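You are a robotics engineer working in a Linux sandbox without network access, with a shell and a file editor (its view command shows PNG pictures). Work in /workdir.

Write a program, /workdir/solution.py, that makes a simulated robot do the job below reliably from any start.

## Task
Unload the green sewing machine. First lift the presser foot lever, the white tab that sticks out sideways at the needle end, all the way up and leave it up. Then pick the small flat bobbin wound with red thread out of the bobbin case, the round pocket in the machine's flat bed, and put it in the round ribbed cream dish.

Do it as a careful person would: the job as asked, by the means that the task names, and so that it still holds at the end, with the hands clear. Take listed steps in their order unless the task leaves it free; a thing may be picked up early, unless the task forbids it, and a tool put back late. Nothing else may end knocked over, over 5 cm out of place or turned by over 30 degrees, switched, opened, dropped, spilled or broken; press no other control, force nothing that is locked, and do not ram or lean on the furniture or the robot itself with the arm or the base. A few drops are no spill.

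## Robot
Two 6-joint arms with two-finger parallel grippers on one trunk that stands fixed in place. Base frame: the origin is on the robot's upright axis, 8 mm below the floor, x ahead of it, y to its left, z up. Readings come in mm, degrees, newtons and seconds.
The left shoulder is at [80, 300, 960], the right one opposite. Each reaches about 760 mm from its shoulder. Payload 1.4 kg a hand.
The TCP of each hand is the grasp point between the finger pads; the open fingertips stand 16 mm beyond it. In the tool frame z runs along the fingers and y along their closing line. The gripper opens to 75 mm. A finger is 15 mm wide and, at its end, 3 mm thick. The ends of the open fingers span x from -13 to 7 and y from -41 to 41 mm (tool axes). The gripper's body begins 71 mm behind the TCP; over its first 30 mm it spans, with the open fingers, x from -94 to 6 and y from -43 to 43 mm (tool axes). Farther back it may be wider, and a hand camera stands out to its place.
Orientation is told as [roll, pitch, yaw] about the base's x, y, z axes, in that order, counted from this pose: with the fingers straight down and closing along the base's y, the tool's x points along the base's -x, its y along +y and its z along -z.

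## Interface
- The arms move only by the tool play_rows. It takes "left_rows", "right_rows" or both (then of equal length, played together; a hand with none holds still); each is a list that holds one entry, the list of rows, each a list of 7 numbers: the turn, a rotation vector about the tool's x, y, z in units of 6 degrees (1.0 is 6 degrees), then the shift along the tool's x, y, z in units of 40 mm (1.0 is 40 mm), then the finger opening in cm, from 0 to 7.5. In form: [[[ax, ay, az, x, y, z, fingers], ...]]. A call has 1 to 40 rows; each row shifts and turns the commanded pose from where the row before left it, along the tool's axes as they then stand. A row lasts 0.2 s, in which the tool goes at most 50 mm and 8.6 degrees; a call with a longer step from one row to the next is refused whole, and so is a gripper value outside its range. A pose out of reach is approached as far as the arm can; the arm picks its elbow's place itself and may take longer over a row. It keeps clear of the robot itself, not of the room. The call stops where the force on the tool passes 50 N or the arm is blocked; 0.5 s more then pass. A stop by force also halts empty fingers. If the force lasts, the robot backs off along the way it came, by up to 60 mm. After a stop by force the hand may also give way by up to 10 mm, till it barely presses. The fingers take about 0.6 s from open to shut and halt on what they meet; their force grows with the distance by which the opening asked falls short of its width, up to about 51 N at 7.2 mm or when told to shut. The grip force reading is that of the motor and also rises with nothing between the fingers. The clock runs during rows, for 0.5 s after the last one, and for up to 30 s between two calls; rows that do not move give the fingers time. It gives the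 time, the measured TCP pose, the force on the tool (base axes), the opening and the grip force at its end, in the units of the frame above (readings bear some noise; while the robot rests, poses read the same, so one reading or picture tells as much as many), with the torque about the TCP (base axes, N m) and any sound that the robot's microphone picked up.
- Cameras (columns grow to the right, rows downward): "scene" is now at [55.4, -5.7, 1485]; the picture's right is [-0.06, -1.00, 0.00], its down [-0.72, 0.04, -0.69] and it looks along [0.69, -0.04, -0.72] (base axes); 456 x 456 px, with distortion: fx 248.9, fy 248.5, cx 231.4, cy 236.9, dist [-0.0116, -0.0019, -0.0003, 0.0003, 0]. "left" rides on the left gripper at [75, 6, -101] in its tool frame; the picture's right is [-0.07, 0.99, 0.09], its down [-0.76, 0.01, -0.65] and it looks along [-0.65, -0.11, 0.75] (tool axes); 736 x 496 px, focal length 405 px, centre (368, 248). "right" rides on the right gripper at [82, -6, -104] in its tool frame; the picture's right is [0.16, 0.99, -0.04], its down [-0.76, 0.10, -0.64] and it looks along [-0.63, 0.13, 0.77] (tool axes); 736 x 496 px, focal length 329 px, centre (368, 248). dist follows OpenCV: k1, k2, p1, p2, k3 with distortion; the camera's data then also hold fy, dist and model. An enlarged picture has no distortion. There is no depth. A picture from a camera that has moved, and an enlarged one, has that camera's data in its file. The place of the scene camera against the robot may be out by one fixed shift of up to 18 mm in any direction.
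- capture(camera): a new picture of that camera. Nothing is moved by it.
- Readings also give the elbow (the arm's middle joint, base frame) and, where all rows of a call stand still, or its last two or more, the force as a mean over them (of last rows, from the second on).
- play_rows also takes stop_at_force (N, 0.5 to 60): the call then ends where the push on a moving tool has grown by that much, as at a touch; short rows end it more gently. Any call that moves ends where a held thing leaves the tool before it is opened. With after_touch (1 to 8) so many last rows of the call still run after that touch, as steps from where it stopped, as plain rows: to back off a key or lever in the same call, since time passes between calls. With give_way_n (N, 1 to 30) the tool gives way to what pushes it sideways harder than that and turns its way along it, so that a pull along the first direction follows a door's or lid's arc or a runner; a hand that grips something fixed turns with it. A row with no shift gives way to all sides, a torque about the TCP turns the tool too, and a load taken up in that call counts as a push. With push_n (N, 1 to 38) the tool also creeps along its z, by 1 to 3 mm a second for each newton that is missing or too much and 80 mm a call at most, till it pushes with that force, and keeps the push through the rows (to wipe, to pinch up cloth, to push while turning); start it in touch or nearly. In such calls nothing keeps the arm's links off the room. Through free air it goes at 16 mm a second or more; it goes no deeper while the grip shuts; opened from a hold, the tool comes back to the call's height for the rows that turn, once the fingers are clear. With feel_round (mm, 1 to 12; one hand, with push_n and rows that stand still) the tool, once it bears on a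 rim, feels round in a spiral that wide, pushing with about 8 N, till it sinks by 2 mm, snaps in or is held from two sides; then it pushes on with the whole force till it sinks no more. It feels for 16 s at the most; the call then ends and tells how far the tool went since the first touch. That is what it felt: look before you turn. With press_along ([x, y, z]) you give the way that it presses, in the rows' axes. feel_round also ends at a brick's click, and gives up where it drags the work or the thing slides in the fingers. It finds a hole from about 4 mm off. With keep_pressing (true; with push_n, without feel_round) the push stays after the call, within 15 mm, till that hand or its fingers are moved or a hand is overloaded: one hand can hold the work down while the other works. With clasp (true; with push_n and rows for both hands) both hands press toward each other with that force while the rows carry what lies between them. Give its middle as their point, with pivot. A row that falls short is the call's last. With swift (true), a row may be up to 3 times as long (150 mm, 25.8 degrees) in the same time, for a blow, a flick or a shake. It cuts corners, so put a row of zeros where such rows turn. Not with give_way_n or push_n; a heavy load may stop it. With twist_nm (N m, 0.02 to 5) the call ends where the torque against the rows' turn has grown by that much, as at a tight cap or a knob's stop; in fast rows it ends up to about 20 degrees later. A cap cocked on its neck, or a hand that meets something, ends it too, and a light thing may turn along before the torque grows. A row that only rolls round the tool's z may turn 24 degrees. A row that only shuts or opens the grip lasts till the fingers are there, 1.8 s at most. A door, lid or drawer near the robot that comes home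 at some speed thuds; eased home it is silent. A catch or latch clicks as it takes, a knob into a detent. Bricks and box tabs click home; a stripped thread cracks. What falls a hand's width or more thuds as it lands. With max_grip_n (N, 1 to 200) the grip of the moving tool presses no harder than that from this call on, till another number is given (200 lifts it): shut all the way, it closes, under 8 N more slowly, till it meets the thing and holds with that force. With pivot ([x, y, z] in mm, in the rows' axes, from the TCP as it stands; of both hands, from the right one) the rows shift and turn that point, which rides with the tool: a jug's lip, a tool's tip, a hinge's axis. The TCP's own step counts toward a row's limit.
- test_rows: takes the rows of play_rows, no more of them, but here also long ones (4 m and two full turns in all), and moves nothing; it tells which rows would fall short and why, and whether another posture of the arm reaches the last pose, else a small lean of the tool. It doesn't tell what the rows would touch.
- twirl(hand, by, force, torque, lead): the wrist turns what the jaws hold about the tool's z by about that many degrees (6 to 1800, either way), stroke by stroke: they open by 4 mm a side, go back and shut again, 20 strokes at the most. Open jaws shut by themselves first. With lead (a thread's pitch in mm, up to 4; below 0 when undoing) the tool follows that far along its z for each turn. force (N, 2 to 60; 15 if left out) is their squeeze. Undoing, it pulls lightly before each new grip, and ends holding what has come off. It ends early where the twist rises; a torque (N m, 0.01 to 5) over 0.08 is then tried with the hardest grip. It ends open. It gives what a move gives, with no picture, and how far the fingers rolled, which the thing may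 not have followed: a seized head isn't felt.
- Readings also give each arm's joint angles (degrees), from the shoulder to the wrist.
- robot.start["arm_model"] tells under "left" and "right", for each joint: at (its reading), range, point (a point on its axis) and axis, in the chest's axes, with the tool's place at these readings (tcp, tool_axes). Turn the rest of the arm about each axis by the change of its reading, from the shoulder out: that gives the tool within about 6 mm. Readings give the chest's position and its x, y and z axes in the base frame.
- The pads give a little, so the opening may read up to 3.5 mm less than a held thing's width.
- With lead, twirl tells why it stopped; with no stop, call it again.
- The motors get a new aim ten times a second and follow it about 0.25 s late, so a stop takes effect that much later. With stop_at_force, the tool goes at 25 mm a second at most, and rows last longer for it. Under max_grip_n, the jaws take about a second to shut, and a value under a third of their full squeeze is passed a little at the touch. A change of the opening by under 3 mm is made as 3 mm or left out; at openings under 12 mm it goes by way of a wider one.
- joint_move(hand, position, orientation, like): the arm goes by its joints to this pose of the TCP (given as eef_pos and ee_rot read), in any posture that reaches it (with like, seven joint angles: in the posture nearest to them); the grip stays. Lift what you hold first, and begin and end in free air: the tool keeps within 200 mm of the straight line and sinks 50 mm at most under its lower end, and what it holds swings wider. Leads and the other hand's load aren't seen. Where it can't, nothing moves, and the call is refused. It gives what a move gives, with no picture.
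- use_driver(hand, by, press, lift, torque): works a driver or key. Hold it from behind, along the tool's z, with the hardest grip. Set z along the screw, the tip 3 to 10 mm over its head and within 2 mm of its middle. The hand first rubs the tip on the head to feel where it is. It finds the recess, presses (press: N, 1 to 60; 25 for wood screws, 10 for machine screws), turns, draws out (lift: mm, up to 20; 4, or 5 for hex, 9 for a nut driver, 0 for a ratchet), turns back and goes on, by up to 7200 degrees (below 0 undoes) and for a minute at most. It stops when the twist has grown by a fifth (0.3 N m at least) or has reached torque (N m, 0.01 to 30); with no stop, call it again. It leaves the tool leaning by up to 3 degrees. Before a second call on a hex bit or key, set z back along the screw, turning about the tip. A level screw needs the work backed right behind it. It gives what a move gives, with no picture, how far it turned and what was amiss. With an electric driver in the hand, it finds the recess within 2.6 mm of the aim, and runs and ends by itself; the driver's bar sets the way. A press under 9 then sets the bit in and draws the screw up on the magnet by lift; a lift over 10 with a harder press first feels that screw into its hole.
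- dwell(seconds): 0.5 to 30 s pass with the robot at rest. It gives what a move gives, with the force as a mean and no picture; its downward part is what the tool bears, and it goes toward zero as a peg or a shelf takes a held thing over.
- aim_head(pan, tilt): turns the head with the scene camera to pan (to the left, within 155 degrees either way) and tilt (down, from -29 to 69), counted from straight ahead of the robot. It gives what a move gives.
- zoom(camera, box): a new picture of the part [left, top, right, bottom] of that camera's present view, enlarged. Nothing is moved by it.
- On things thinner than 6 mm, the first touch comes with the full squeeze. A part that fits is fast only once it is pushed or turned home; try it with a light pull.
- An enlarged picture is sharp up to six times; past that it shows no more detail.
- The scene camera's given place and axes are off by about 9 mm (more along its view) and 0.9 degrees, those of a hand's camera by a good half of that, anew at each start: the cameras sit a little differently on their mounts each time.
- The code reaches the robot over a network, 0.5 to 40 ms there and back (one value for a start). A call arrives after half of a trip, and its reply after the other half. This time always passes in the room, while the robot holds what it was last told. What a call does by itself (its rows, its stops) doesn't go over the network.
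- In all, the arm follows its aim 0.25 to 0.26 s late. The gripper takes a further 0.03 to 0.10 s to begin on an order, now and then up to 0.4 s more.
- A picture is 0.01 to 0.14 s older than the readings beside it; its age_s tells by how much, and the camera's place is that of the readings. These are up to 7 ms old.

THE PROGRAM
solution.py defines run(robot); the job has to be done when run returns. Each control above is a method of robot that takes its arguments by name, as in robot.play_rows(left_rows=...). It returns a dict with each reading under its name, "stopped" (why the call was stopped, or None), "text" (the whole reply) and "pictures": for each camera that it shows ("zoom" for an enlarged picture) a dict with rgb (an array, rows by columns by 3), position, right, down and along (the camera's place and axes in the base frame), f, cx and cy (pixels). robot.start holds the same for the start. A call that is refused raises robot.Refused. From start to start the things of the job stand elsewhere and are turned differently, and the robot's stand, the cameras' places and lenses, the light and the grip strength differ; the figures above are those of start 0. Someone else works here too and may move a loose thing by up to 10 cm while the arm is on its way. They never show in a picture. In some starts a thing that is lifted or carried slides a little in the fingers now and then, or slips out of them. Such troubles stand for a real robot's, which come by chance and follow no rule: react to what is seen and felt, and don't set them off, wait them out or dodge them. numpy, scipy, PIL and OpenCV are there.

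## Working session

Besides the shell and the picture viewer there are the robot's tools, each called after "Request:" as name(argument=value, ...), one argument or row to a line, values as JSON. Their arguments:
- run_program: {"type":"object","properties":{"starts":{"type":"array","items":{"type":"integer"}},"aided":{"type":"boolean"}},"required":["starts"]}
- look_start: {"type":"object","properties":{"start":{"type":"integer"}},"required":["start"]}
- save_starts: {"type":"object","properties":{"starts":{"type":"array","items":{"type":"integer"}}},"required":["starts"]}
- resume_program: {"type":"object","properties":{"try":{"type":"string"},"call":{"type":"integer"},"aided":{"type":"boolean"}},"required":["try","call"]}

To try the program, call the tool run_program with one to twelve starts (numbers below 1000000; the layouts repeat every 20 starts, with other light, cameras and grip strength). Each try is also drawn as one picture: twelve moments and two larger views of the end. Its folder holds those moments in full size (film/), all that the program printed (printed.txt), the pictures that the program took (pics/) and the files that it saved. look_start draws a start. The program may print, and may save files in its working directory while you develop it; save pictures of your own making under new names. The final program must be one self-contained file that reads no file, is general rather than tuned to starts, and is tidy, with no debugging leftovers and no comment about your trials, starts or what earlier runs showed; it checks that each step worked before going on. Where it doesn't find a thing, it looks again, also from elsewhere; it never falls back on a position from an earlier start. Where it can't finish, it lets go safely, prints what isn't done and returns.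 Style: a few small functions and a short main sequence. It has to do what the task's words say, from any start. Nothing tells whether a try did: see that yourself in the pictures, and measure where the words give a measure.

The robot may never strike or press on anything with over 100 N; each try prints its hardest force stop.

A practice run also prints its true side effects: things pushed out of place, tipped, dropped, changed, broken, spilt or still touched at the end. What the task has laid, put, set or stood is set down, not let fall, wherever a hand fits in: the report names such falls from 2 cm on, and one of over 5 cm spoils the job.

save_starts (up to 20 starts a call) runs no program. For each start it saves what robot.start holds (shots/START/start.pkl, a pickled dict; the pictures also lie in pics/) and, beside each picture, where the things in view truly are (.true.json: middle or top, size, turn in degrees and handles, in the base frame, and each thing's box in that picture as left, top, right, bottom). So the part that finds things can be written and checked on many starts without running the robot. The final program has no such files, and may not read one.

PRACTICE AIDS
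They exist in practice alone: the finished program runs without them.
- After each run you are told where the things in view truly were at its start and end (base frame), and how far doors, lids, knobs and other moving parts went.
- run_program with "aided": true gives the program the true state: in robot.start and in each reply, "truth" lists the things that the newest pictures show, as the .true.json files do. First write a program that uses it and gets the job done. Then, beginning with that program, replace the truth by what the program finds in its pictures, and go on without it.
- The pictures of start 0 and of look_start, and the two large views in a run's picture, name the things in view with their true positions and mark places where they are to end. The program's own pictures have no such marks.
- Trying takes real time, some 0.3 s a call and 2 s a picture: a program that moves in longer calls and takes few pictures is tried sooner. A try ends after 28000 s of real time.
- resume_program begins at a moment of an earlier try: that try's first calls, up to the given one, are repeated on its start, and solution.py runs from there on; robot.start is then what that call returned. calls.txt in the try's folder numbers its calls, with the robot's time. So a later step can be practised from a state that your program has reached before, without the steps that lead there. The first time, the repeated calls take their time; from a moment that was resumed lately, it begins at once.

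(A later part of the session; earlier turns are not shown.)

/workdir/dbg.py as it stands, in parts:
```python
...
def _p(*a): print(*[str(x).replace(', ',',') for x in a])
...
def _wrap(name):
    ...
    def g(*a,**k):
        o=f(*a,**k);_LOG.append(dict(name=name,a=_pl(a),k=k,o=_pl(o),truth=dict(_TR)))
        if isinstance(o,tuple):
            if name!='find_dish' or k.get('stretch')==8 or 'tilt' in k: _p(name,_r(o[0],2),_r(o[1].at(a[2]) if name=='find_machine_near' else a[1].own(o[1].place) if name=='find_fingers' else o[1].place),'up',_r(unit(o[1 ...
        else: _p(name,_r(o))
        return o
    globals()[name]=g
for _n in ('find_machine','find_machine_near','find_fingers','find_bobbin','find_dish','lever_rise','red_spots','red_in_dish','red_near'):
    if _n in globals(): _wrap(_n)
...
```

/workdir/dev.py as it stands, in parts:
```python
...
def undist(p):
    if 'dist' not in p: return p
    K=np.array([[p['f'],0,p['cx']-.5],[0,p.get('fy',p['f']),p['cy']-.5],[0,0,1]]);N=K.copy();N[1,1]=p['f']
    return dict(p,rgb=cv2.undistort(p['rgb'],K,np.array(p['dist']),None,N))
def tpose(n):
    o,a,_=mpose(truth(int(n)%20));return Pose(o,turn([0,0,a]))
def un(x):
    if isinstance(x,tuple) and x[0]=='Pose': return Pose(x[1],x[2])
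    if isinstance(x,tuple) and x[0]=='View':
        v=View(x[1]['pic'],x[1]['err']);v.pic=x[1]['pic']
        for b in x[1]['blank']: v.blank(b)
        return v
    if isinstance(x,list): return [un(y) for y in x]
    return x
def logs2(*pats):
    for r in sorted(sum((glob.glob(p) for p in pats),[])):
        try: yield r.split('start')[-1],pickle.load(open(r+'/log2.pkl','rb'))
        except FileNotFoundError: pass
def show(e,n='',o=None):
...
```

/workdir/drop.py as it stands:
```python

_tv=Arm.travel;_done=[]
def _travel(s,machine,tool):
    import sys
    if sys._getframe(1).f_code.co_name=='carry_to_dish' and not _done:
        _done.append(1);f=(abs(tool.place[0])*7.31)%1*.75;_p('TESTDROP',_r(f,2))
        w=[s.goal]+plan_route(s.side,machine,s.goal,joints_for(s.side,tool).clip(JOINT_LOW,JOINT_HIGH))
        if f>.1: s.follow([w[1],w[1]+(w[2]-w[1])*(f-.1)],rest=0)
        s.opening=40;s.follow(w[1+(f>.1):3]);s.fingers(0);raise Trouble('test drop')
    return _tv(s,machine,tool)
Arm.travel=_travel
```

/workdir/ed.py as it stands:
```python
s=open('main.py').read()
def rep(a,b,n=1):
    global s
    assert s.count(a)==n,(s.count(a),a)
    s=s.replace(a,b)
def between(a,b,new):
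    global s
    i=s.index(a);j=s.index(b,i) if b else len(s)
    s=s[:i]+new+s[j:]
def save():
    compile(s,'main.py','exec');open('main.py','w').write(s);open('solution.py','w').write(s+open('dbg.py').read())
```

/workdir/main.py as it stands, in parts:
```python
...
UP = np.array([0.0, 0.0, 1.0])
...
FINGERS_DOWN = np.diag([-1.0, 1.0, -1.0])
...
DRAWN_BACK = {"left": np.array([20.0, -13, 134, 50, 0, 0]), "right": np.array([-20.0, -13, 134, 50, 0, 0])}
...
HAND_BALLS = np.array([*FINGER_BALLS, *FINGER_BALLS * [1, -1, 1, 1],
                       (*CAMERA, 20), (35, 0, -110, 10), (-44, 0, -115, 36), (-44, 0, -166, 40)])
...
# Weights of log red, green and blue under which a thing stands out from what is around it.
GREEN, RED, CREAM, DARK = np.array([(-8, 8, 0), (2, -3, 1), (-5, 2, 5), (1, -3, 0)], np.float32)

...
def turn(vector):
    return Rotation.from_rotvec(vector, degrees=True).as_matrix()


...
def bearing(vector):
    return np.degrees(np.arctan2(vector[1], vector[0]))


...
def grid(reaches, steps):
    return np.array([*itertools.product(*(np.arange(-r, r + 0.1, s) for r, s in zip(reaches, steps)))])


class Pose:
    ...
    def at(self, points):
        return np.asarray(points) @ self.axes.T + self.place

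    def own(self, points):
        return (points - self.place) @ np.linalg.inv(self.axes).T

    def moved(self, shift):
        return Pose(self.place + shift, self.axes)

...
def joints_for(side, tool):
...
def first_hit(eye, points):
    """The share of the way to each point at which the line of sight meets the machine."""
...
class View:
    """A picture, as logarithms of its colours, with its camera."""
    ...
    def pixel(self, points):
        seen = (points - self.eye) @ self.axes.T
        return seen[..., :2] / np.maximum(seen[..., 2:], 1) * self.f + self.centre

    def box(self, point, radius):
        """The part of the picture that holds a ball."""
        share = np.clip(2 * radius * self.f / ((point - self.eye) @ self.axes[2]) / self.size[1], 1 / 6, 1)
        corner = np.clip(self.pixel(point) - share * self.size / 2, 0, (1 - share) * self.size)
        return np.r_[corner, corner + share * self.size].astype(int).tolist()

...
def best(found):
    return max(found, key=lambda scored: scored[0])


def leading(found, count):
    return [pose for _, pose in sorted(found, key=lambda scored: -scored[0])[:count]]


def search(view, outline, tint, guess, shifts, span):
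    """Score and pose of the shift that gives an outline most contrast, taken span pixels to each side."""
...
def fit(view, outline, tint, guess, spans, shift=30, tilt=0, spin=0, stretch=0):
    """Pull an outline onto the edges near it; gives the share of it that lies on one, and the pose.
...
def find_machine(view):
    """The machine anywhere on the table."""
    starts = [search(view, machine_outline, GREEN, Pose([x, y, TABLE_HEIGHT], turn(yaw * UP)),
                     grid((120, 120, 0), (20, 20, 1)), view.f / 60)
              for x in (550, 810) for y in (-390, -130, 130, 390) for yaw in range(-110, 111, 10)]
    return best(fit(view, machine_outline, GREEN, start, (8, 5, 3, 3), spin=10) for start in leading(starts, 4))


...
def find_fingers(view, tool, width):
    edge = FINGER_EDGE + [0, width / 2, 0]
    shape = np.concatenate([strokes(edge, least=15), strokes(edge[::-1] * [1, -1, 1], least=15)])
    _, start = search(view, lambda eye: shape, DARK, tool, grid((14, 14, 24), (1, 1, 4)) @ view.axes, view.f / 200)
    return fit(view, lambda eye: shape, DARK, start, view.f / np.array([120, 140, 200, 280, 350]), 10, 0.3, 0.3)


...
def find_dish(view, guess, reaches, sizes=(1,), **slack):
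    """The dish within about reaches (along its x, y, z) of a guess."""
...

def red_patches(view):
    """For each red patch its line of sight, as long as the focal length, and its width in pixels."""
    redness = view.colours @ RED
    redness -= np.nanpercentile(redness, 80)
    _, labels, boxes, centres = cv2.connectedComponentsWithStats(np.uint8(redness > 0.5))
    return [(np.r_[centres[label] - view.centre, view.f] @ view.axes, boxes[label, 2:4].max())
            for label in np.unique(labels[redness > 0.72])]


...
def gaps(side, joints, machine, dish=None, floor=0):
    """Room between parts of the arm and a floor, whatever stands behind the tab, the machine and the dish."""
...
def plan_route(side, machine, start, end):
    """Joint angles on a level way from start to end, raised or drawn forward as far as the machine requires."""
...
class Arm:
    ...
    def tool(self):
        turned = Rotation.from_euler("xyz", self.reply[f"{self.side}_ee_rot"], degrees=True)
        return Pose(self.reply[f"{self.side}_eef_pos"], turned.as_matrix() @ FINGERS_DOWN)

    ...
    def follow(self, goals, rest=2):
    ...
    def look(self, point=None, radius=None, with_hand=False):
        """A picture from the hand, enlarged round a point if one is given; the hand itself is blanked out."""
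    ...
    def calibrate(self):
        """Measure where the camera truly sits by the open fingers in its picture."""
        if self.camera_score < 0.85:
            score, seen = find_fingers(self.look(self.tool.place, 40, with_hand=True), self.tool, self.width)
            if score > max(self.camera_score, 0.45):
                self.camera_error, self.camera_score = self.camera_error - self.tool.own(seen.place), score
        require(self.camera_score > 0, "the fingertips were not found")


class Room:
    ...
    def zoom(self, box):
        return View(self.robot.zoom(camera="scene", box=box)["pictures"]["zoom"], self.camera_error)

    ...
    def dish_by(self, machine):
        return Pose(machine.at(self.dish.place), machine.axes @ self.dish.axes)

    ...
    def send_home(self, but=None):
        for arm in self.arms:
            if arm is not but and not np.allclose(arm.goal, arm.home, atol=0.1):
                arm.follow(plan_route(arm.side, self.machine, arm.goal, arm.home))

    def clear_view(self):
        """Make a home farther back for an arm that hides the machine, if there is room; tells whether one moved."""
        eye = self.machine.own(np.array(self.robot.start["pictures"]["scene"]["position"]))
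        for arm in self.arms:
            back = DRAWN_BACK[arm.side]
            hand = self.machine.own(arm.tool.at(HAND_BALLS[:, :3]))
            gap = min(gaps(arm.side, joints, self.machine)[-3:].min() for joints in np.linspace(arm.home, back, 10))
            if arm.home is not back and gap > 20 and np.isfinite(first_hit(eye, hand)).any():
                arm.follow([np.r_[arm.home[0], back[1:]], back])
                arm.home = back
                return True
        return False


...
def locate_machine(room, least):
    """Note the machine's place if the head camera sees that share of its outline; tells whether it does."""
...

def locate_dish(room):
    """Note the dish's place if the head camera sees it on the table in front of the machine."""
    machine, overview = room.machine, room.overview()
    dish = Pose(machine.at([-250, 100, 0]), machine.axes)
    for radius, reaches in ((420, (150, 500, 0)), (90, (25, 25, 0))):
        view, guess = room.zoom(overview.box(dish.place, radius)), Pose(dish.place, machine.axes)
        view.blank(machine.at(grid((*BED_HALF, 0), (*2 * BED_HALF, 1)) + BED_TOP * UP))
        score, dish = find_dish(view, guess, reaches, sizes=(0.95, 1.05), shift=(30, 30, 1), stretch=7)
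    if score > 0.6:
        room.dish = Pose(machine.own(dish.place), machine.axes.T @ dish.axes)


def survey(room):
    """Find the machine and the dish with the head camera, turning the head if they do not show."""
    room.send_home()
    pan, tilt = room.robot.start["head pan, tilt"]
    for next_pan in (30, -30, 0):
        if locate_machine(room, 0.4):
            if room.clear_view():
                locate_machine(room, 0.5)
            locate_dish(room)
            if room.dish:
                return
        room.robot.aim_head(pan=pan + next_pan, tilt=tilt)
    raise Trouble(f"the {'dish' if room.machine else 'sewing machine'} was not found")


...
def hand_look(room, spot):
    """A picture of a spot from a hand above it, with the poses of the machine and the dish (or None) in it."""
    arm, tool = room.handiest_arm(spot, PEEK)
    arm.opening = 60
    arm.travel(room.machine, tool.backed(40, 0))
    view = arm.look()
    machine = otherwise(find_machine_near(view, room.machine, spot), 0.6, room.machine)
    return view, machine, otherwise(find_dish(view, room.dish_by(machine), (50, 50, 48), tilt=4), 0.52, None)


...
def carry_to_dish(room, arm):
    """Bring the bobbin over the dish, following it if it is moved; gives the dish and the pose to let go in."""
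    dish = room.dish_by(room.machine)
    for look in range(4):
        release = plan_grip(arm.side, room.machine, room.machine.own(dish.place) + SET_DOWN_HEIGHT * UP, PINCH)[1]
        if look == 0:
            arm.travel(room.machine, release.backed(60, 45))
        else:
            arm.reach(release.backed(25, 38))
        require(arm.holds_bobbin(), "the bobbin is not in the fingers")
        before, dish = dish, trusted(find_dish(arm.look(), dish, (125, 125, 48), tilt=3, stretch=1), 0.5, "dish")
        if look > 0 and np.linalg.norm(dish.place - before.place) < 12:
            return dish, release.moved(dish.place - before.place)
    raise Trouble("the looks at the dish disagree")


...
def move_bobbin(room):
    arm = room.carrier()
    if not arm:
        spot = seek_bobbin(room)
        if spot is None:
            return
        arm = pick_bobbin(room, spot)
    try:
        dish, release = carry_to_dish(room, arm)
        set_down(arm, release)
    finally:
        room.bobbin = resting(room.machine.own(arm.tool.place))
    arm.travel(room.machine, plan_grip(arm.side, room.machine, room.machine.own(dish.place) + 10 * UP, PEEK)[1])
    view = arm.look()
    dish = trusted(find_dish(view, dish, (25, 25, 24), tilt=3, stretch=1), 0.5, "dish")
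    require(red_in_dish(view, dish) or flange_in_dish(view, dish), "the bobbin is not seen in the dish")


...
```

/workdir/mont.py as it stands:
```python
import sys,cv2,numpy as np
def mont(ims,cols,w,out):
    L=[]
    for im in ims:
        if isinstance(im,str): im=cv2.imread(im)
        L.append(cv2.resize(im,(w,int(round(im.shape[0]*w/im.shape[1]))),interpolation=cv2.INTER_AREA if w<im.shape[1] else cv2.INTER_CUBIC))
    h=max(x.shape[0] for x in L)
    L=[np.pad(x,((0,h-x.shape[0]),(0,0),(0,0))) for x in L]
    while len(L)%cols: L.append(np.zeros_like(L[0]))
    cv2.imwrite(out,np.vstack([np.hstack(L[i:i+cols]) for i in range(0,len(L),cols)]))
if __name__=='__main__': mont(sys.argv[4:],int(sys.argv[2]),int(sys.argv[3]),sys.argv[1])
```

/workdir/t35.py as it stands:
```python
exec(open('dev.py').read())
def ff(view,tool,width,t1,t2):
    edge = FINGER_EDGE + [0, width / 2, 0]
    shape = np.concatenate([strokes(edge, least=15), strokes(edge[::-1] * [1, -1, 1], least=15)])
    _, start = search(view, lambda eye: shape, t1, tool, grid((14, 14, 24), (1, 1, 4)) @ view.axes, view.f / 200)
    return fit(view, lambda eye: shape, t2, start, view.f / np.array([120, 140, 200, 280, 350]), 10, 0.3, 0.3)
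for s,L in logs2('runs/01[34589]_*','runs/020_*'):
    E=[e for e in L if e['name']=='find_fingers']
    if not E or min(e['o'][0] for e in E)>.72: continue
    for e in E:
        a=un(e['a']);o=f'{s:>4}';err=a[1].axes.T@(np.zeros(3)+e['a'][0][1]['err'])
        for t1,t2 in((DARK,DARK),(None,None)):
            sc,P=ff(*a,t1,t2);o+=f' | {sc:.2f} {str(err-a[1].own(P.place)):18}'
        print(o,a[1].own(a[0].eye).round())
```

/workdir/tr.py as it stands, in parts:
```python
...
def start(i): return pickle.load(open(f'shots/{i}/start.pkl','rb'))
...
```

```bash
cd /workdir && cat > t35b.py <<'E'
exec(open('t35.py').read().split('for s,L')[0])
S=[]
for s,L in logs2('runs/01[34589]_*','runs/020_*'):
    for e in [e for e in L if e['name']=='find_fingers' and e['o'][0]>.72]:
        a=un(e['a']);o=un(e['o']);sc,P=ff(*a,None,None);d=np.linalg.norm(P.place-o[1].place);S.append(sc)
        if d>.8: print(s,o[0],sc,d)
print(len(S),np.sort(S)[:8].round(2).tolist())
E
cat > t36.py <<'E'
exec(open('dev.py').read())
ims=[]
for s,L in logs2('runs/01[34589]_*','runs/020_*'):
    E=[e for e in L if e['name']=='find_dish' and 'tilt' in e['k']]
    if not E or min(e['o'][0] for e in E)>.66: continue
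    o=f'{s:>4}'
    for e in E[:5]:
        a=un(e['a']);sc,P=un(e['o']);v=a[0];ppm=v.f/np.linalg.norm(P.place-v.eye)
        s2,P2=fit(v,dish_outline,None,P,np.maximum(2,ppm*np.array([3.5,2.5,2])),**e['k'])
        o+=f' | {sc:.2f}>{s2:.2f} z{P.place[2]:.0f}>{P2.place[2]:.0f} d{np.hypot(*(P2.place-P.place)[:2]):.0f}'
        if sc<.6: ims.append(show(e,s,(s2,P2)))
    print(o)
mont(ims[:12],4,480,'v/a.png')
E
python t35b.py & python t36.py; wait
```

```text
  56 | 0.73>0.64 z774>774 d0 | 0.29>0.33 z755>755 d1 | 0.21>0.36 z776>776 d1 | 0.37>0.41 z785>784 d0 | 0.67>0.79 z771>770 d1
  57 | 0.60>0.51 z774>774 d0 | 0.65>0.66 z776>776 d0 | 0.69>0.70 z778>778 d0
  55 | 0.63>0.70 z784>785 d2 | 0.69>0.68 z784>784 d0 | 0.76>0.81 z785>785 d0
  77 | 0.63>0.70 z776>776 d0 | 0.50>0.51 z776>776 d1 | 0.69>0.69 z776>776 d0
 107 | 0.93>0.96 z777>777 d0 | 0.83>0.96 z777>778 d1 | 0.17>0.28 z823>825 d2 | 0.90>0.95 z778>777 d0 | 0.83>0.95 z778>778 d0
 110 | 0.79>0.78 z798>797 d1 | 0.83>0.80 z796>796 d0 | 0.61>0.67 z798>798 d1
 117 | 0.72>0.75 z771>772 d0 | 0.57>0.71 z778>778 d1 | 0.57>0.65 z777>777 d0
 121 | 0.64>0.68 z773>773 d0 | 0.62>0.62 z771>771 d0 | 0.75>0.73 z771>770 d0 | 0.74>0.81 z768>768 d1
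 125 | 0.80>0.83 z780>779 d0 | 0.87>0.86 z780>780 d0 | 0.65>0.70 z780>779 d0
 129 | 0.61>0.66 z780>780 d1 | 0.77>0.79 z784>784 d0 | 0.71>0.80 z785>785 d0
 136 | 0.64>0.68 z771>771 d1 | 0.69>0.77 z771>770 d1 | 0.61>0.62 z763>763 d1
 137 | 0.62>0.75 z776>776 d0 | 0.62>0.69 z775>775 d0 | 0.77>0.85 z775>774 d1
 142 | 0.67>0.70 z766>765 d1 | 0.45>0.59 z775>774 d0 | 0.68>0.72 z765>764 d1 | 0.44>0.58 z774>772 d1 | 0.68>0.72 z765>765 d1
67 [0.76, 0.78, 0.8, 0.82, 0.85, 0.87, 0.87, 0.88]
```

View /workdir/v/a.png

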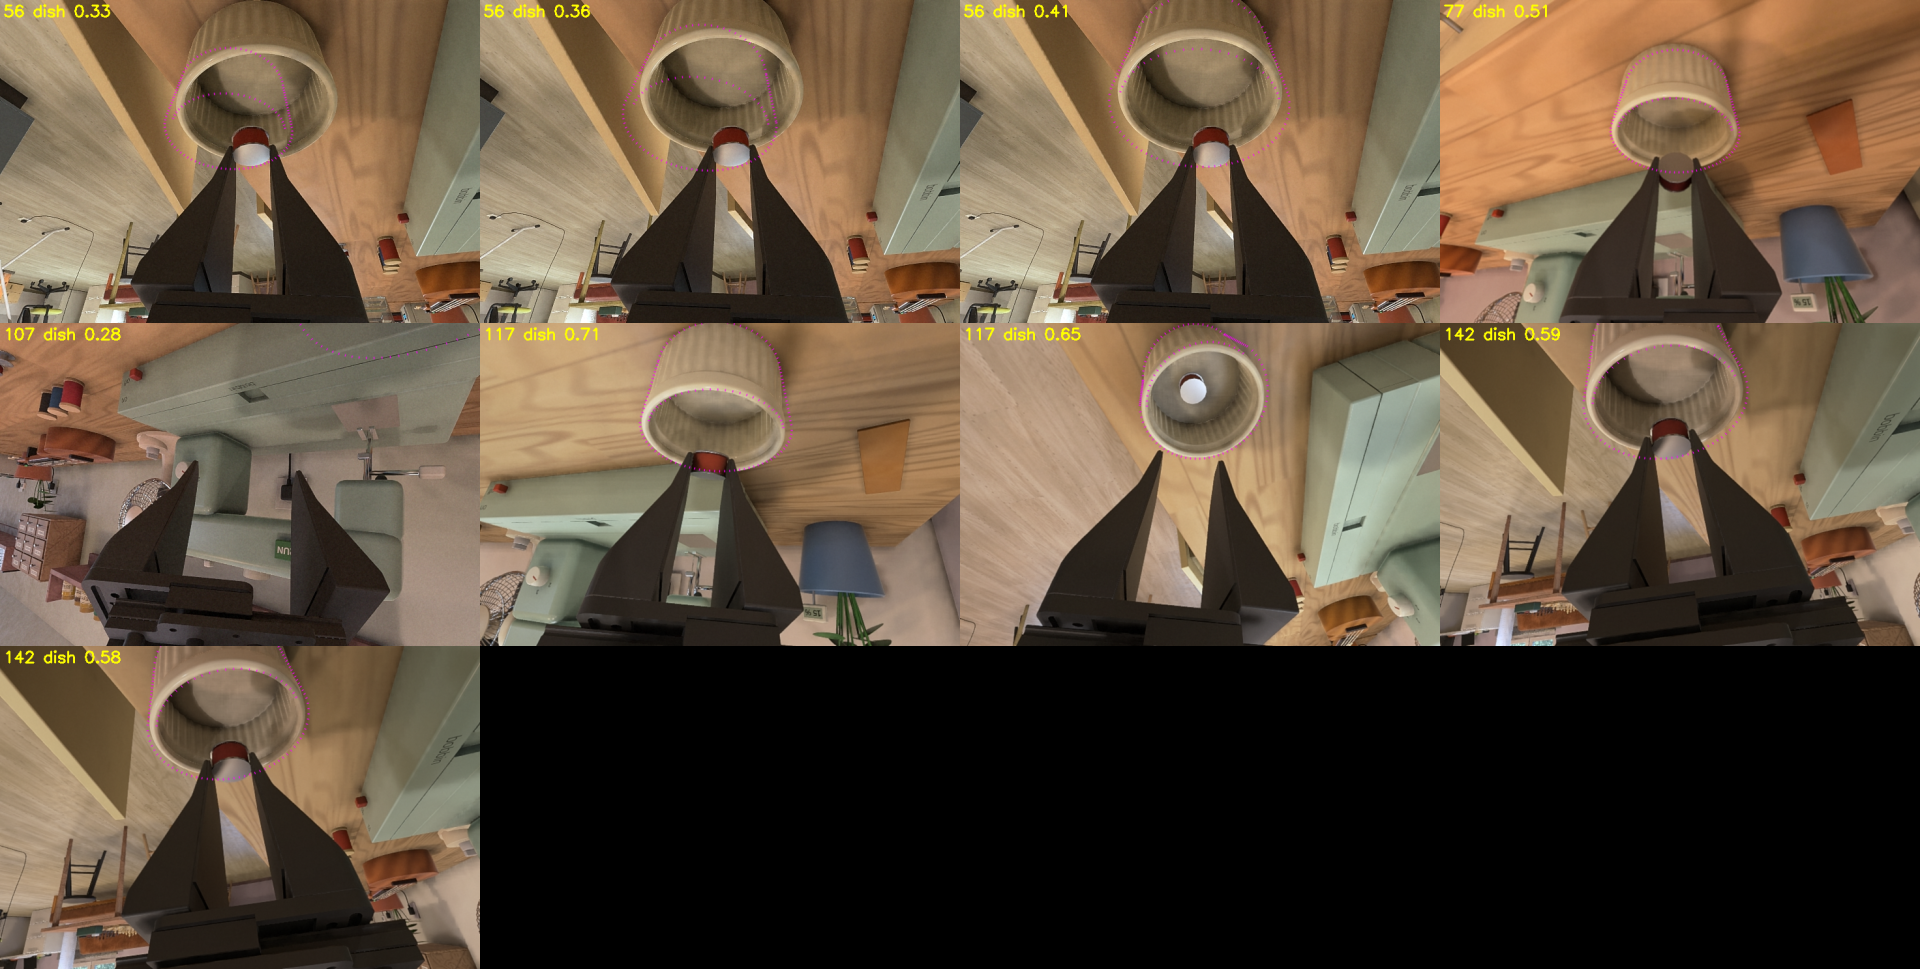

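```bash
cd /workdir && cat > t37.py <<'E'
exec(open('dev.py').read())
from multiprocessing import Pool
def fd(view, guess, reaches, sizes=(1,), **slack):
    ppm = view.f / np.linalg.norm(guess.place - view.eye)
    shifts = grid((22.5, 22.5, reaches[2]), (5, 5, 12)) @ guess.axes.T
    starts = [search(view, dish_outline, CREAM, Pose(guess.at(tile), guess.axes * size), shifts, 3 * ppm + 1) for tile in grid((*reaches[:2], 0), (50, 50, 1)) for size in sizes]
    spans = np.maximum(2, ppm * np.array([7, 5, 3.5, 2.5, 2]));S=leading(starts,12)
    A=best(fit(view, dish_outline, CREAM, s, spans, **slack) for s in S)
    B=best(fit(view, dish_outline, None, s, spans, **slack) for s in S)
    C=best(fit(view, dish_outline, t, s, spans[k:], **slack) for s in [guess] for t in (CREAM,None) for k in (2,))
    return A,B,C
J=[]
for s,L in logs2('runs/01[34589]_*','runs/020_*'):
    E=[e for e in L if e['name']=='find_dish' and 'tilt' in e['k']]
    if E and min(e['o'][0] for e in E)<.66: J+=[(s,i,e) for i,e in enumerate(E[:6])]
def job(j):
    s,i,e=j;a=un(e['a']);R=fd(*a,**e['k']);P=best(R)[1]
    o=f'{s:>4}.{i} '+' '.join(f'{r[0]:.2f} {str((r[1].place-P.place).round().astype(int).tolist()):14}' for r in R)+f' z{P.place[2]:.0f}'
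    v=a[0];m=np.zeros(v.colours.shape[:2],np.uint8);c=np.linspace(0,6.28,30);pts=np.vstack([np.c_[50*np.cos(c),50*np.sin(c),c*0+h] for h in(-2,48)])
    cv2.fillConvexPoly(m,cv2.convexHull(v.pixel(P.at(pts)).astype(np.int32)),1)
    rec=e['a'][0][1];a[0]=un(('View',dict(rec,pic=dict(rec['pic'],rgb=cv2.inpaint(rec['pic']['rgb'],m,3,cv2.INPAINT_TELEA)))))
    return o+' false '+' '.join(f'{r[0]:.2f}' for r in fd(*a,**e['k']))
cv2.setNumThreads(0)
with Pool(2) as p: print('\n'.join(p.map(job,J)))
E
python t37.py
```

```text
  56.0 0.75 [0, 0, 0]      0.66 [5, 0, -4]     0.56 [7, 2, -5]     z772 false 0.46 0.45 0.00
  56.1 0.78 [0, 0, 1]      0.79 [0, 0, 0]      0.72 [0, 0, 0]      z771 false 0.45 0.42 0.03
  56.2 0.63 [-1, 0, 2]     0.68 [0, 0, 0]      0.46 [21, 0, -22]   z770 false 0.48 0.38 0.01
  56.3 0.62 [-3, 0, 4]     0.71 [0, 0, 0]      0.35 [21, 1, -22]   z768 false 0.39 0.39 0.01
  56.4 0.67 [0, 0, 2]      0.69 [0, 0, 0]      0.48 [21, 0, -22]   z770 false 0.47 0.53 0.01
  56.5 0.77 [-1, 0, 2]     0.82 [0, 0, 0]      0.81 [-1, 0, 1]     z770 false 0.32 0.39 0.00
  57.0 0.61 [0, 0, 0]      0.64 [0, 0, 0]      0.60 [1, 1, 0]      z774 false 0.24 0.46 0.00
  57.1 0.60 [0, 0, 0]      0.66 [0, 0, 0]      0.63 [0, 0, 0]      z776 false 0.24 0.33 0.00
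  57.2 0.64 [0, 0, 0]      0.76 [0, 0, 0]      0.59 [5, 3, -5]     z779 false 0.18 0.17 0.01
  55.0 0.63 [-1, -1, 0]    0.67 [-1, -1, 1]    0.76 [0, 0, 0]      z783 false 0.43 0.54 0.04
  55.1 0.69 [0, -1, 0]     0.67 [0, -1, 0]     0.78 [0, 0, 0]      z784 false 0.41 0.44 0.10
  55.2 0.76 [0, 0, 0]      0.81 [0, 0, 0]      0.78 [0, 0, 0]      z785 false 0.37 0.41 0.23
  77.0 0.63 [0, 0, 0]      0.68 [0, 0, 0]      0.71 [0, 0, 0]      z776 false 0.36 0.47 0.05
  77.1 0.53 [4, 4, 0]      0.57 [4, 4, 0]      0.59 [0, 0, 0]      z776 false 0.34 0.41 0.00
  77.2 0.69 [0, 0, 0]      0.67 [0, 0, 0]      0.64 [3, 0, -3]     z776 false 0.22 0.22 0.00
 107.0 0.93 [0, 0, 1]      0.93 [0, 0, 0]      0.42 [23, 15, -32]  z777 false 0.29 0.37 0.00
 107.1 0.83 [0, 0, 0]      0.76 [1, 0, -1]     0.36 [25, 24, -41]  z777 false 0.24 0.38 0.02
 107.2 0.17 [-9, 8, -1]    0.28 [0, 0, 0]      0.00 [-23, -48, -45] z824 false 0.07 0.17 0.00
 107.3 0.90 [0, 0, 1]      0.90 [0, 0, 0]      0.48 [18, 14, -26]  z777 false 0.22 0.31 0.00
 107.4 0.83 [0, 0, 0]      0.87 [0, 0, 0]      0.46 [20, 15, -30]  z778 false 0.21 0.39 0.01
 107.5 0.17 [-9, 88, -3]   0.28 [0, 0, 0]      0.00 [-46, 54, -48] z826 false 0.15 0.24 0.00
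 110.0 0.79 [0, 0, 0]      0.76 [0, 0, -1]     0.35 [7, 14, 4]     z798 false 0.25 0.31 0.14
 110.1 0.83 [0, 0, -1]     0.85 [0, 0, 0]      0.37 [6, 1, -1]     z797 false 0.15 0.25 0.02
 110.2 0.61 [4, 7, 23]     0.65 [0, 0, 0]      0.48 [2, 9, 21]     z775 false 0.21 0.34 0.25
 117.0 0.72 [2, 0, -1]     0.75 [0, 0, 0]      0.53 [1, 4, -4]     z773 false 0.32 0.47 0.00
 117.1 0.57 [0, 1, 0]      0.74 [0, 0, 0]      0.60 [2, 2, -4]     z778 false 0.37 0.40 0.00
 117.2 0.57 [-5, 4, 6]     0.60 [5, -1, -9]    0.73 [0, 0, 0]      z772 false 0.27 0.25 0.04
 121.0 0.64 [0, 1, 2]      0.67 [0, 0, 0]      0.20 [33, -5, -4]   z772 false 0.11 0.21 0.06
 121.1 0.62 [0, 0, 0]      0.62 [0, 0, 0]      0.14 [72, -41, 14]  z771 false 0.35 0.49 0.08
 121.2 0.75 [0, 0, 0]      0.71 [0, 0, -1]     0.67 [1, 1, 0]      z771 false 0.40 0.51 0.01
 121.3 0.74 [0, 0, 0]      0.72 [0, 3, -3]     0.58 [1, 4, 5]      z768 false 0.06 0.26 0.00
 125.0 0.80 [0, 0, 0]      0.81 [0, 0, 0]      0.42 [1, 7, -1]     z779 false 0.32 0.40 0.06
 125.1 0.87 [0, 0, 0]      0.87 [0, 0, 0]      0.85 [0, 0, 0]      z780 false 0.33 0.34 0.01
 125.2 0.65 [0, 1, 0]      0.69 [0, 1, -1]     0.70 [0, 0, 0]      z780 false 0.20 0.31 0.00
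 129.0 0.61 [1, 0, -1]     0.68 [0, 0, 0]      0.66 [0, 1, 0]      z781 false 0.38 0.46 0.01
 129.1 0.77 [0, 0, 0]      0.83 [0, 0, 0]      0.85 [0, 0, 0]      z784 false 0.37 0.43 0.01
 129.2 0.71 [-4, 5, 15]    0.82 [0, 0, 0]      0.66 [-1, 2, 9]     z770 false 0.10 0.29 0.04
 136.0 0.64 [0, 0, 0]      0.66 [0, 0, 0]      0.41 [5, 5, -1]     z771 false 0.44 0.43 0.06
 136.1 0.69 [1, 0, 1]      0.80 [0, 0, 0]      0.73 [3, -1, 0]     z770 false 0.31 0.35 0.00
 136.2 0.61 [0, -1, 0]     0.62 [0, 0, 0]      0.60 [3, 2, 6]      z763 false 0.17 0.35 0.03
 137.0 0.62 [-5, -2, 4]    0.65 [0, 0, 0]      0.63 [1, 0, -1]     z772 false 0.31 0.46 0.01
 137.1 0.62 [4, 2, -3]     0.80 [0, 0, 0]      0.72 [1, 0, -1]     z777 false 0.32 0.45 0.01
 137.2 0.77 [0, 0, 0]      0.75 [0, 0, -1]     0.80 [0, 0, 0]      z775 false 0.09 0.16 0.01
 142.0 0.67 [-2, 4, 6]     0.72 [0, 0, 0]      0.68 [-3, 4, 6]     z760 false 0.31 0.33 0.04
 142.1 0.45 [-3, 0, 7]     0.59 [-4, 1, 6]     0.63 [0, 0, 0]      z768 false 0.47 0.58 0.00
 142.2 0.68 [3, -1, 2]     0.77 [0, 0, 0]      0.67 [-2, 1, 6]     z763 false 0.27 0.33 0.04
 142.3 0.44 [-3, 3, 9]     0.71 [-3, 3, 4]     0.78 [0, 0, 0]      z765 false 0.37 0.56 0.00
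 142.4 0.68 [-2, 1, 1]     0.74 [0, 0, 0]      0.65 [-7, 2, 6]     z764 false 0.28 0.35 0.03
 142.5 0.54 [-4, 3, 7]     0.69 [-3, 3, 4]     0.79 [0, 0, 0]      z765 false 0.38 0.66 0.00
```

```bash
cd /workdir && python - <<'E'
exec(open('ed.py').read())
rep('GREEN, RED, CREAM, DARK = np.array([(-8, 8, 0), (2, -3, 1), (-5, 2, 5), (1, -3, 0)], np.float32)','GREEN, RED, CREAM = np.array([(-8, 8, 0), (2, -3, 1), (-5, 2, 5)], np.float32)')
rep('lambda eye: shape, DARK,','lambda eye: shape, None,',2)
rep('self.camera_score < 0.85','self.camera_score < 0.9')
rep('max(self.camera_score, 0.45)','max(self.camera_score, 0.55)')
rep('''def red_patches(view):''','''def find_dish_near(view, guess, reach):
    """The dish from close by: where it was thought to be, or within about reach of that."""
    return best([fit(view, dish_outline, None, guess, (8, 6, 5), tilt=3, stretch=1),
                 find_dish(view, guess, (reach, reach, 48), tilt=3, stretch=1)])


def red_patches(view):''')
rep('find_dish(view, room.dish_by(machine), (50, 50, 48), tilt=4)','find_dish_near(view, room.dish_by(machine), 50)')
rep('find_dish(arm.look(), dish, (125, 125, 48), tilt=3, stretch=1)','find_dish_near(arm.look(), dish, 125)')
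rep('find_dish(view, dish, (25, 25, 24), tilt=3, stretch=1)','find_dish_near(view, dish, 25)')
save()
d=open('dbg.py').read()
d=d.replace("'find_dish','lever_rise','red_spots','red_in_dish','red_near')","'find_dish_near','find_dish','lever_rise','red_spots','red_in_dish','flange_in_dish')")
d=d.replace("if name!='find_dish' or k.get('stretch')==8 or 'tilt' in k: _p(name,","if name!='find_dish' or ('sizes' in k and a[2][0]<30): _p({'find_dish':'scene_dish','find_dish_near':'find_dish'}.get(name,name),")
open('dbg.py','w').write(d);save()
E
cat sm.sh
```

```text
for r in "$@"; do echo -n "${r##*start}: "; grep -vE '^$' $r/printed.txt | grep -E "^[a-zA-Z]|heard|force|left the|blocked" | sed -E 's/^find_([a-z_]+) ([0-9.]+) .*/\1 \2/; s/^scene fit ([0-9.]+).*/S \1/; s/^red_(spots|near).*//; s/^machine [0-9.]+//; s/machine_near/m/; s/^fingers/f/; s/^bobbin/b/; s/^dish/d/; s/^ *(#[0-9]+) .* w /\1 w/; s/ 0\././' | grep -v '^$' | cut -c1-110 | tr '\n' ' '; echo; done
```

```bash
cd /workdir && python - <<'E'
exec(open('ed.py').read())
between('    def clear_view(self','def locate_dish(','''    def clear_view(self, machine):
        """Give an arm that hides the machine a home farther back, if there is room; tells whether one moved."""
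        eye = machine.own(np.array(self.robot.start["pictures"]["scene"]["position"]))
        for arm in self.arms:
            back = DRAWN_BACK[arm.side]
            hides = np.isfinite(first_hit(eye, machine.own(arm.tool.at(HAND_BALLS[:, :3])))).any()
            gap = min(gaps(arm.side, joints, machine)[-3:].min() for joints in np.linspace(arm.home, back, 10))
            if hides and gap > 15 and arm.home is not back:
                arm.follow([np.r_[arm.home[0], back[1:]], back])
                arm.home = back
                return True
        return False


# ---------------------------------------------------------------- looking round

def look_for_machine(room):
    overview = room.overview()
    rough = find_machine(overview)[1]
    view = room.zoom(overview.box(rough.at(110 * UP), 290))
    return fit(view, machine_outline, GREEN, rough, (10, 6, 4, 3), tilt=1, spin=5)


''')
between('        if locate_machine(room, 0.4):','            locate_dish(room)','''        score, machine = look_for_machine(room)
        if score > 0.3 and room.clear_view(machine):
            score, machine = look_for_machine(room)
        if score > 0.45:
            room.machine = Pose(machine.place, turn(bearing(machine.axes[:, 0]) * UP))
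''')
rep('''                arm.follow(plan_route(arm.side, self.machine, arm.goal, arm.home))
''','''                arm.follow(plan_route(arm.side, self.machine, arm.goal, arm.home) if self.machine else [arm.home])
''')
save()
E
sed -n '/^def survey/,/^def head_look/p' main.py
```

```text
def survey(room):
    """Find the machine and the dish with the head camera, turning the head if they do not show."""
    room.send_home()
    pan, tilt = room.robot.start["head pan, tilt"]
    for next_pan in (30, -30, 0):
        score, machine = look_for_machine(room)
        if score > 0.3 and room.clear_view(machine):
            score, machine = look_for_machine(room)
        if score > 0.45:
            room.machine = Pose(machine.place, turn(bearing(machine.axes[:, 0]) * UP))
            locate_dish(room)
            if room.dish:
                return
        room.robot.aim_head(pan=pan + next_pan, tilt=tilt)
    raise Trouble(f"the {'dish' if room.machine else 'sewing machine'} was not found")


def head_look(room, spot):
```

Request:
save_starts(
  starts=[901,902,913,916,921,922,933,936,941,942,953,956,961,962,973,976,993,996,906,910],
)

```text
shots/901: start.pkl, pics/000_scene.true.json, pics/000_right.true.json, pics/000_left.true.json
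shots/902: start.pkl, pics/000_scene.true.json, pics/000_right.true.json, pics/000_left.true.json
shots/913: start.pkl, pics/000_scene.true.json, pics/000_right.true.json, pics/000_left.true.json
shots/916: start.pkl, pics/000_scene.true.json, pics/000_right.true.json, pics/000_left.true.json
shots/921: start.pkl, pics/000_scene.true.json, pics/000_right.true.json, pics/000_left.true.json
shots/922: start.pkl, pics/000_scene.true.json, pics/000_right.true.json, pics/000_left.true.json
shots/933: start.pkl, pics/000_scene.true.json, pics/000_right.true.json, pics/000_left.true.json
shots/936: start.pkl, pics/000_scene.true.json, pics/000_right.true.json, pics/000_left.true.json
shots/941: start.pkl, pics/000_scene.true.json, pics/000_right.true.json, pics/000_left.true.json
shots/942: start.pkl, pics/000_scene.true.json, pics/000_right.true.json, pics/000_left.true.json
shots/953: start.pkl, pics/000_scene.true.json, pics/000_right.true.json, pics/000_left.true.json
shots/956: start.pkl, pics/000_scene.true.json, pics/000_right.true.json, pics/000_left.true.json
shots/961: start.pkl, pics/000_scene.true.json, pics/000_right.true.json, pics/000_left.true.json
shots/962: start.pkl, pics/000_scene.true.json, pics/000_right.true.json, pics/000_left.true.json
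shots/973: start.pkl, pics/000_scene.true.json, pics/000_right.true.json, pics/000_left.true.json
shots/976: start.pkl, pics/000_scene.true.json, pics/000_right.true.json, pics/000_left.true.json
shots/993: start.pkl, pics/000_scene.true.json, pics/000_right.true.json, pics/000_left.true.json
shots/996: start.pkl, pics/000_scene.true.json, pics/000_right.true.json, pics/000_left.true.json
shots/906: start.pkl, pics/000_scene.true.json, pics/000_right.true.json, pics/000_left.true.json
shots/910: start.pkl, pics/000_scene.true.json, pics/000_right.true.json, pics/000_left.true.json
```

```bash
cd /workdir && cat > t38.py <<'E'
exec(open('dev.py').read())
from multiprocessing import Pool
def zoomed(p,box):
    k=456/(box[2]-box[0]);im=cv2.resize(p['rgb'][box[1]:box[3],box[0]:box[2]],None,fx=k,fy=k,interpolation=cv2.INTER_CUBIC)
    return dict(p,rgb=im,f=p['f']*k,cx=(p['cx']-box[0])*k,cy=(p['cy']-box[1])*k)
def job(i):
    s=start(i);p=undist(s['pictures']['scene']);v=View(p);sc,R=find_machine(v);M=tpose(i)
    s2,P=fit(View(zoomed(p,v.box(R.at(110*UP),290))),machine_outline,GREEN,R,(10,6,4,3),tilt=1,spin=5)
    T=Pose(s['left_eef_pos'],Rotation.from_euler('xyz',s['left_ee_rot'],degrees=True).as_matrix()@FINGERS_DOWN);q=joints_for('left',T)
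    gap=min(gaps('left',j,P)[-3:].min() for j in np.linspace(q,DRAWN_BACK['left'],10))
    return f'{i} {sc:.2f} {s2:.2f} {P.place-M.place} yaw {bearing(P.axes[:,0])-bearing(M.axes[:,0]):.1f} gap {gap:.0f}'
cv2.setNumThreads(0)
with Pool(2) as p: print('\n'.join(p.map(job,[901,921,941,961,902,922,942,962,913,933,953,973,993,916,936,956,976,996,906,910])))
E
python t38.py
```

```text
901 0.68 0.56 [-9.2  5.9 14.5] yaw 1.6 gap 41
921 0.65 0.49 [10.   7.2 -3.3] yaw 0.8 gap 59
941 0.70 0.51 [ 1.4 -8.   1.6] yaw -0.5 gap 43
961 0.68 0.49 [ 7.4  3.5 -4.5] yaw -0.2 gap 57
902 0.64 0.44 [ 7.4 -9.6 -3.8] yaw -0.0 gap 42
922 0.68 0.48 [11.7 -0.5 -0.8] yaw -0.7 gap 48
942 0.65 0.52 [-13.3 -23.3  -6.1] yaw 0.3 gap 30
962 0.64 0.35 [ 14.   -1.2 -16.8] yaw -0.7 gap 59
913 0.53 0.35 [11.  -8.2  2.8] yaw 0.0 gap 53
933 0.61 0.46 [ 18.8   5.5 -12.6] yaw 1.0 gap 74
953 0.57 0.39 [ -4.6 -15.9 -16.5] yaw 0.7 gap 55
973 0.56 0.43 [ 9.1 -9.   7.8] yaw 0.2 gap 49
993 0.61 0.42 [-21.7  20.5 -16.7] yaw 0.7 gap 76
916 0.47 0.37 [12.9 12.5 -7.6] yaw -0.2 gap 59
936 0.54 0.38 [-17.4   6.8 -14.4] yaw 1.2 gap 52
956 0.54 0.40 [-12.6   6.3 -19.5] yaw 0.1 gap 59
976 0.48 0.42 [-6.2  2.3 -0.8] yaw 0.5 gap 43
996 0.56 0.37 [-9.1 21.8 15. ] yaw -0.2 gap 46
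906 0.68 0.46 [ -4.2 -14.6  -8.8] yaw -0.6 gap 88
910 0.62 0.36 [  6.3   0.9 -20.8] yaw -0.9 gap 89
```

```bash
cd /workdir && cp main.py main_v5.py && cat main.py dbg.py drop.py > solution.py && python -m py_compile solution.py && echo ok
```

```text
ok
```

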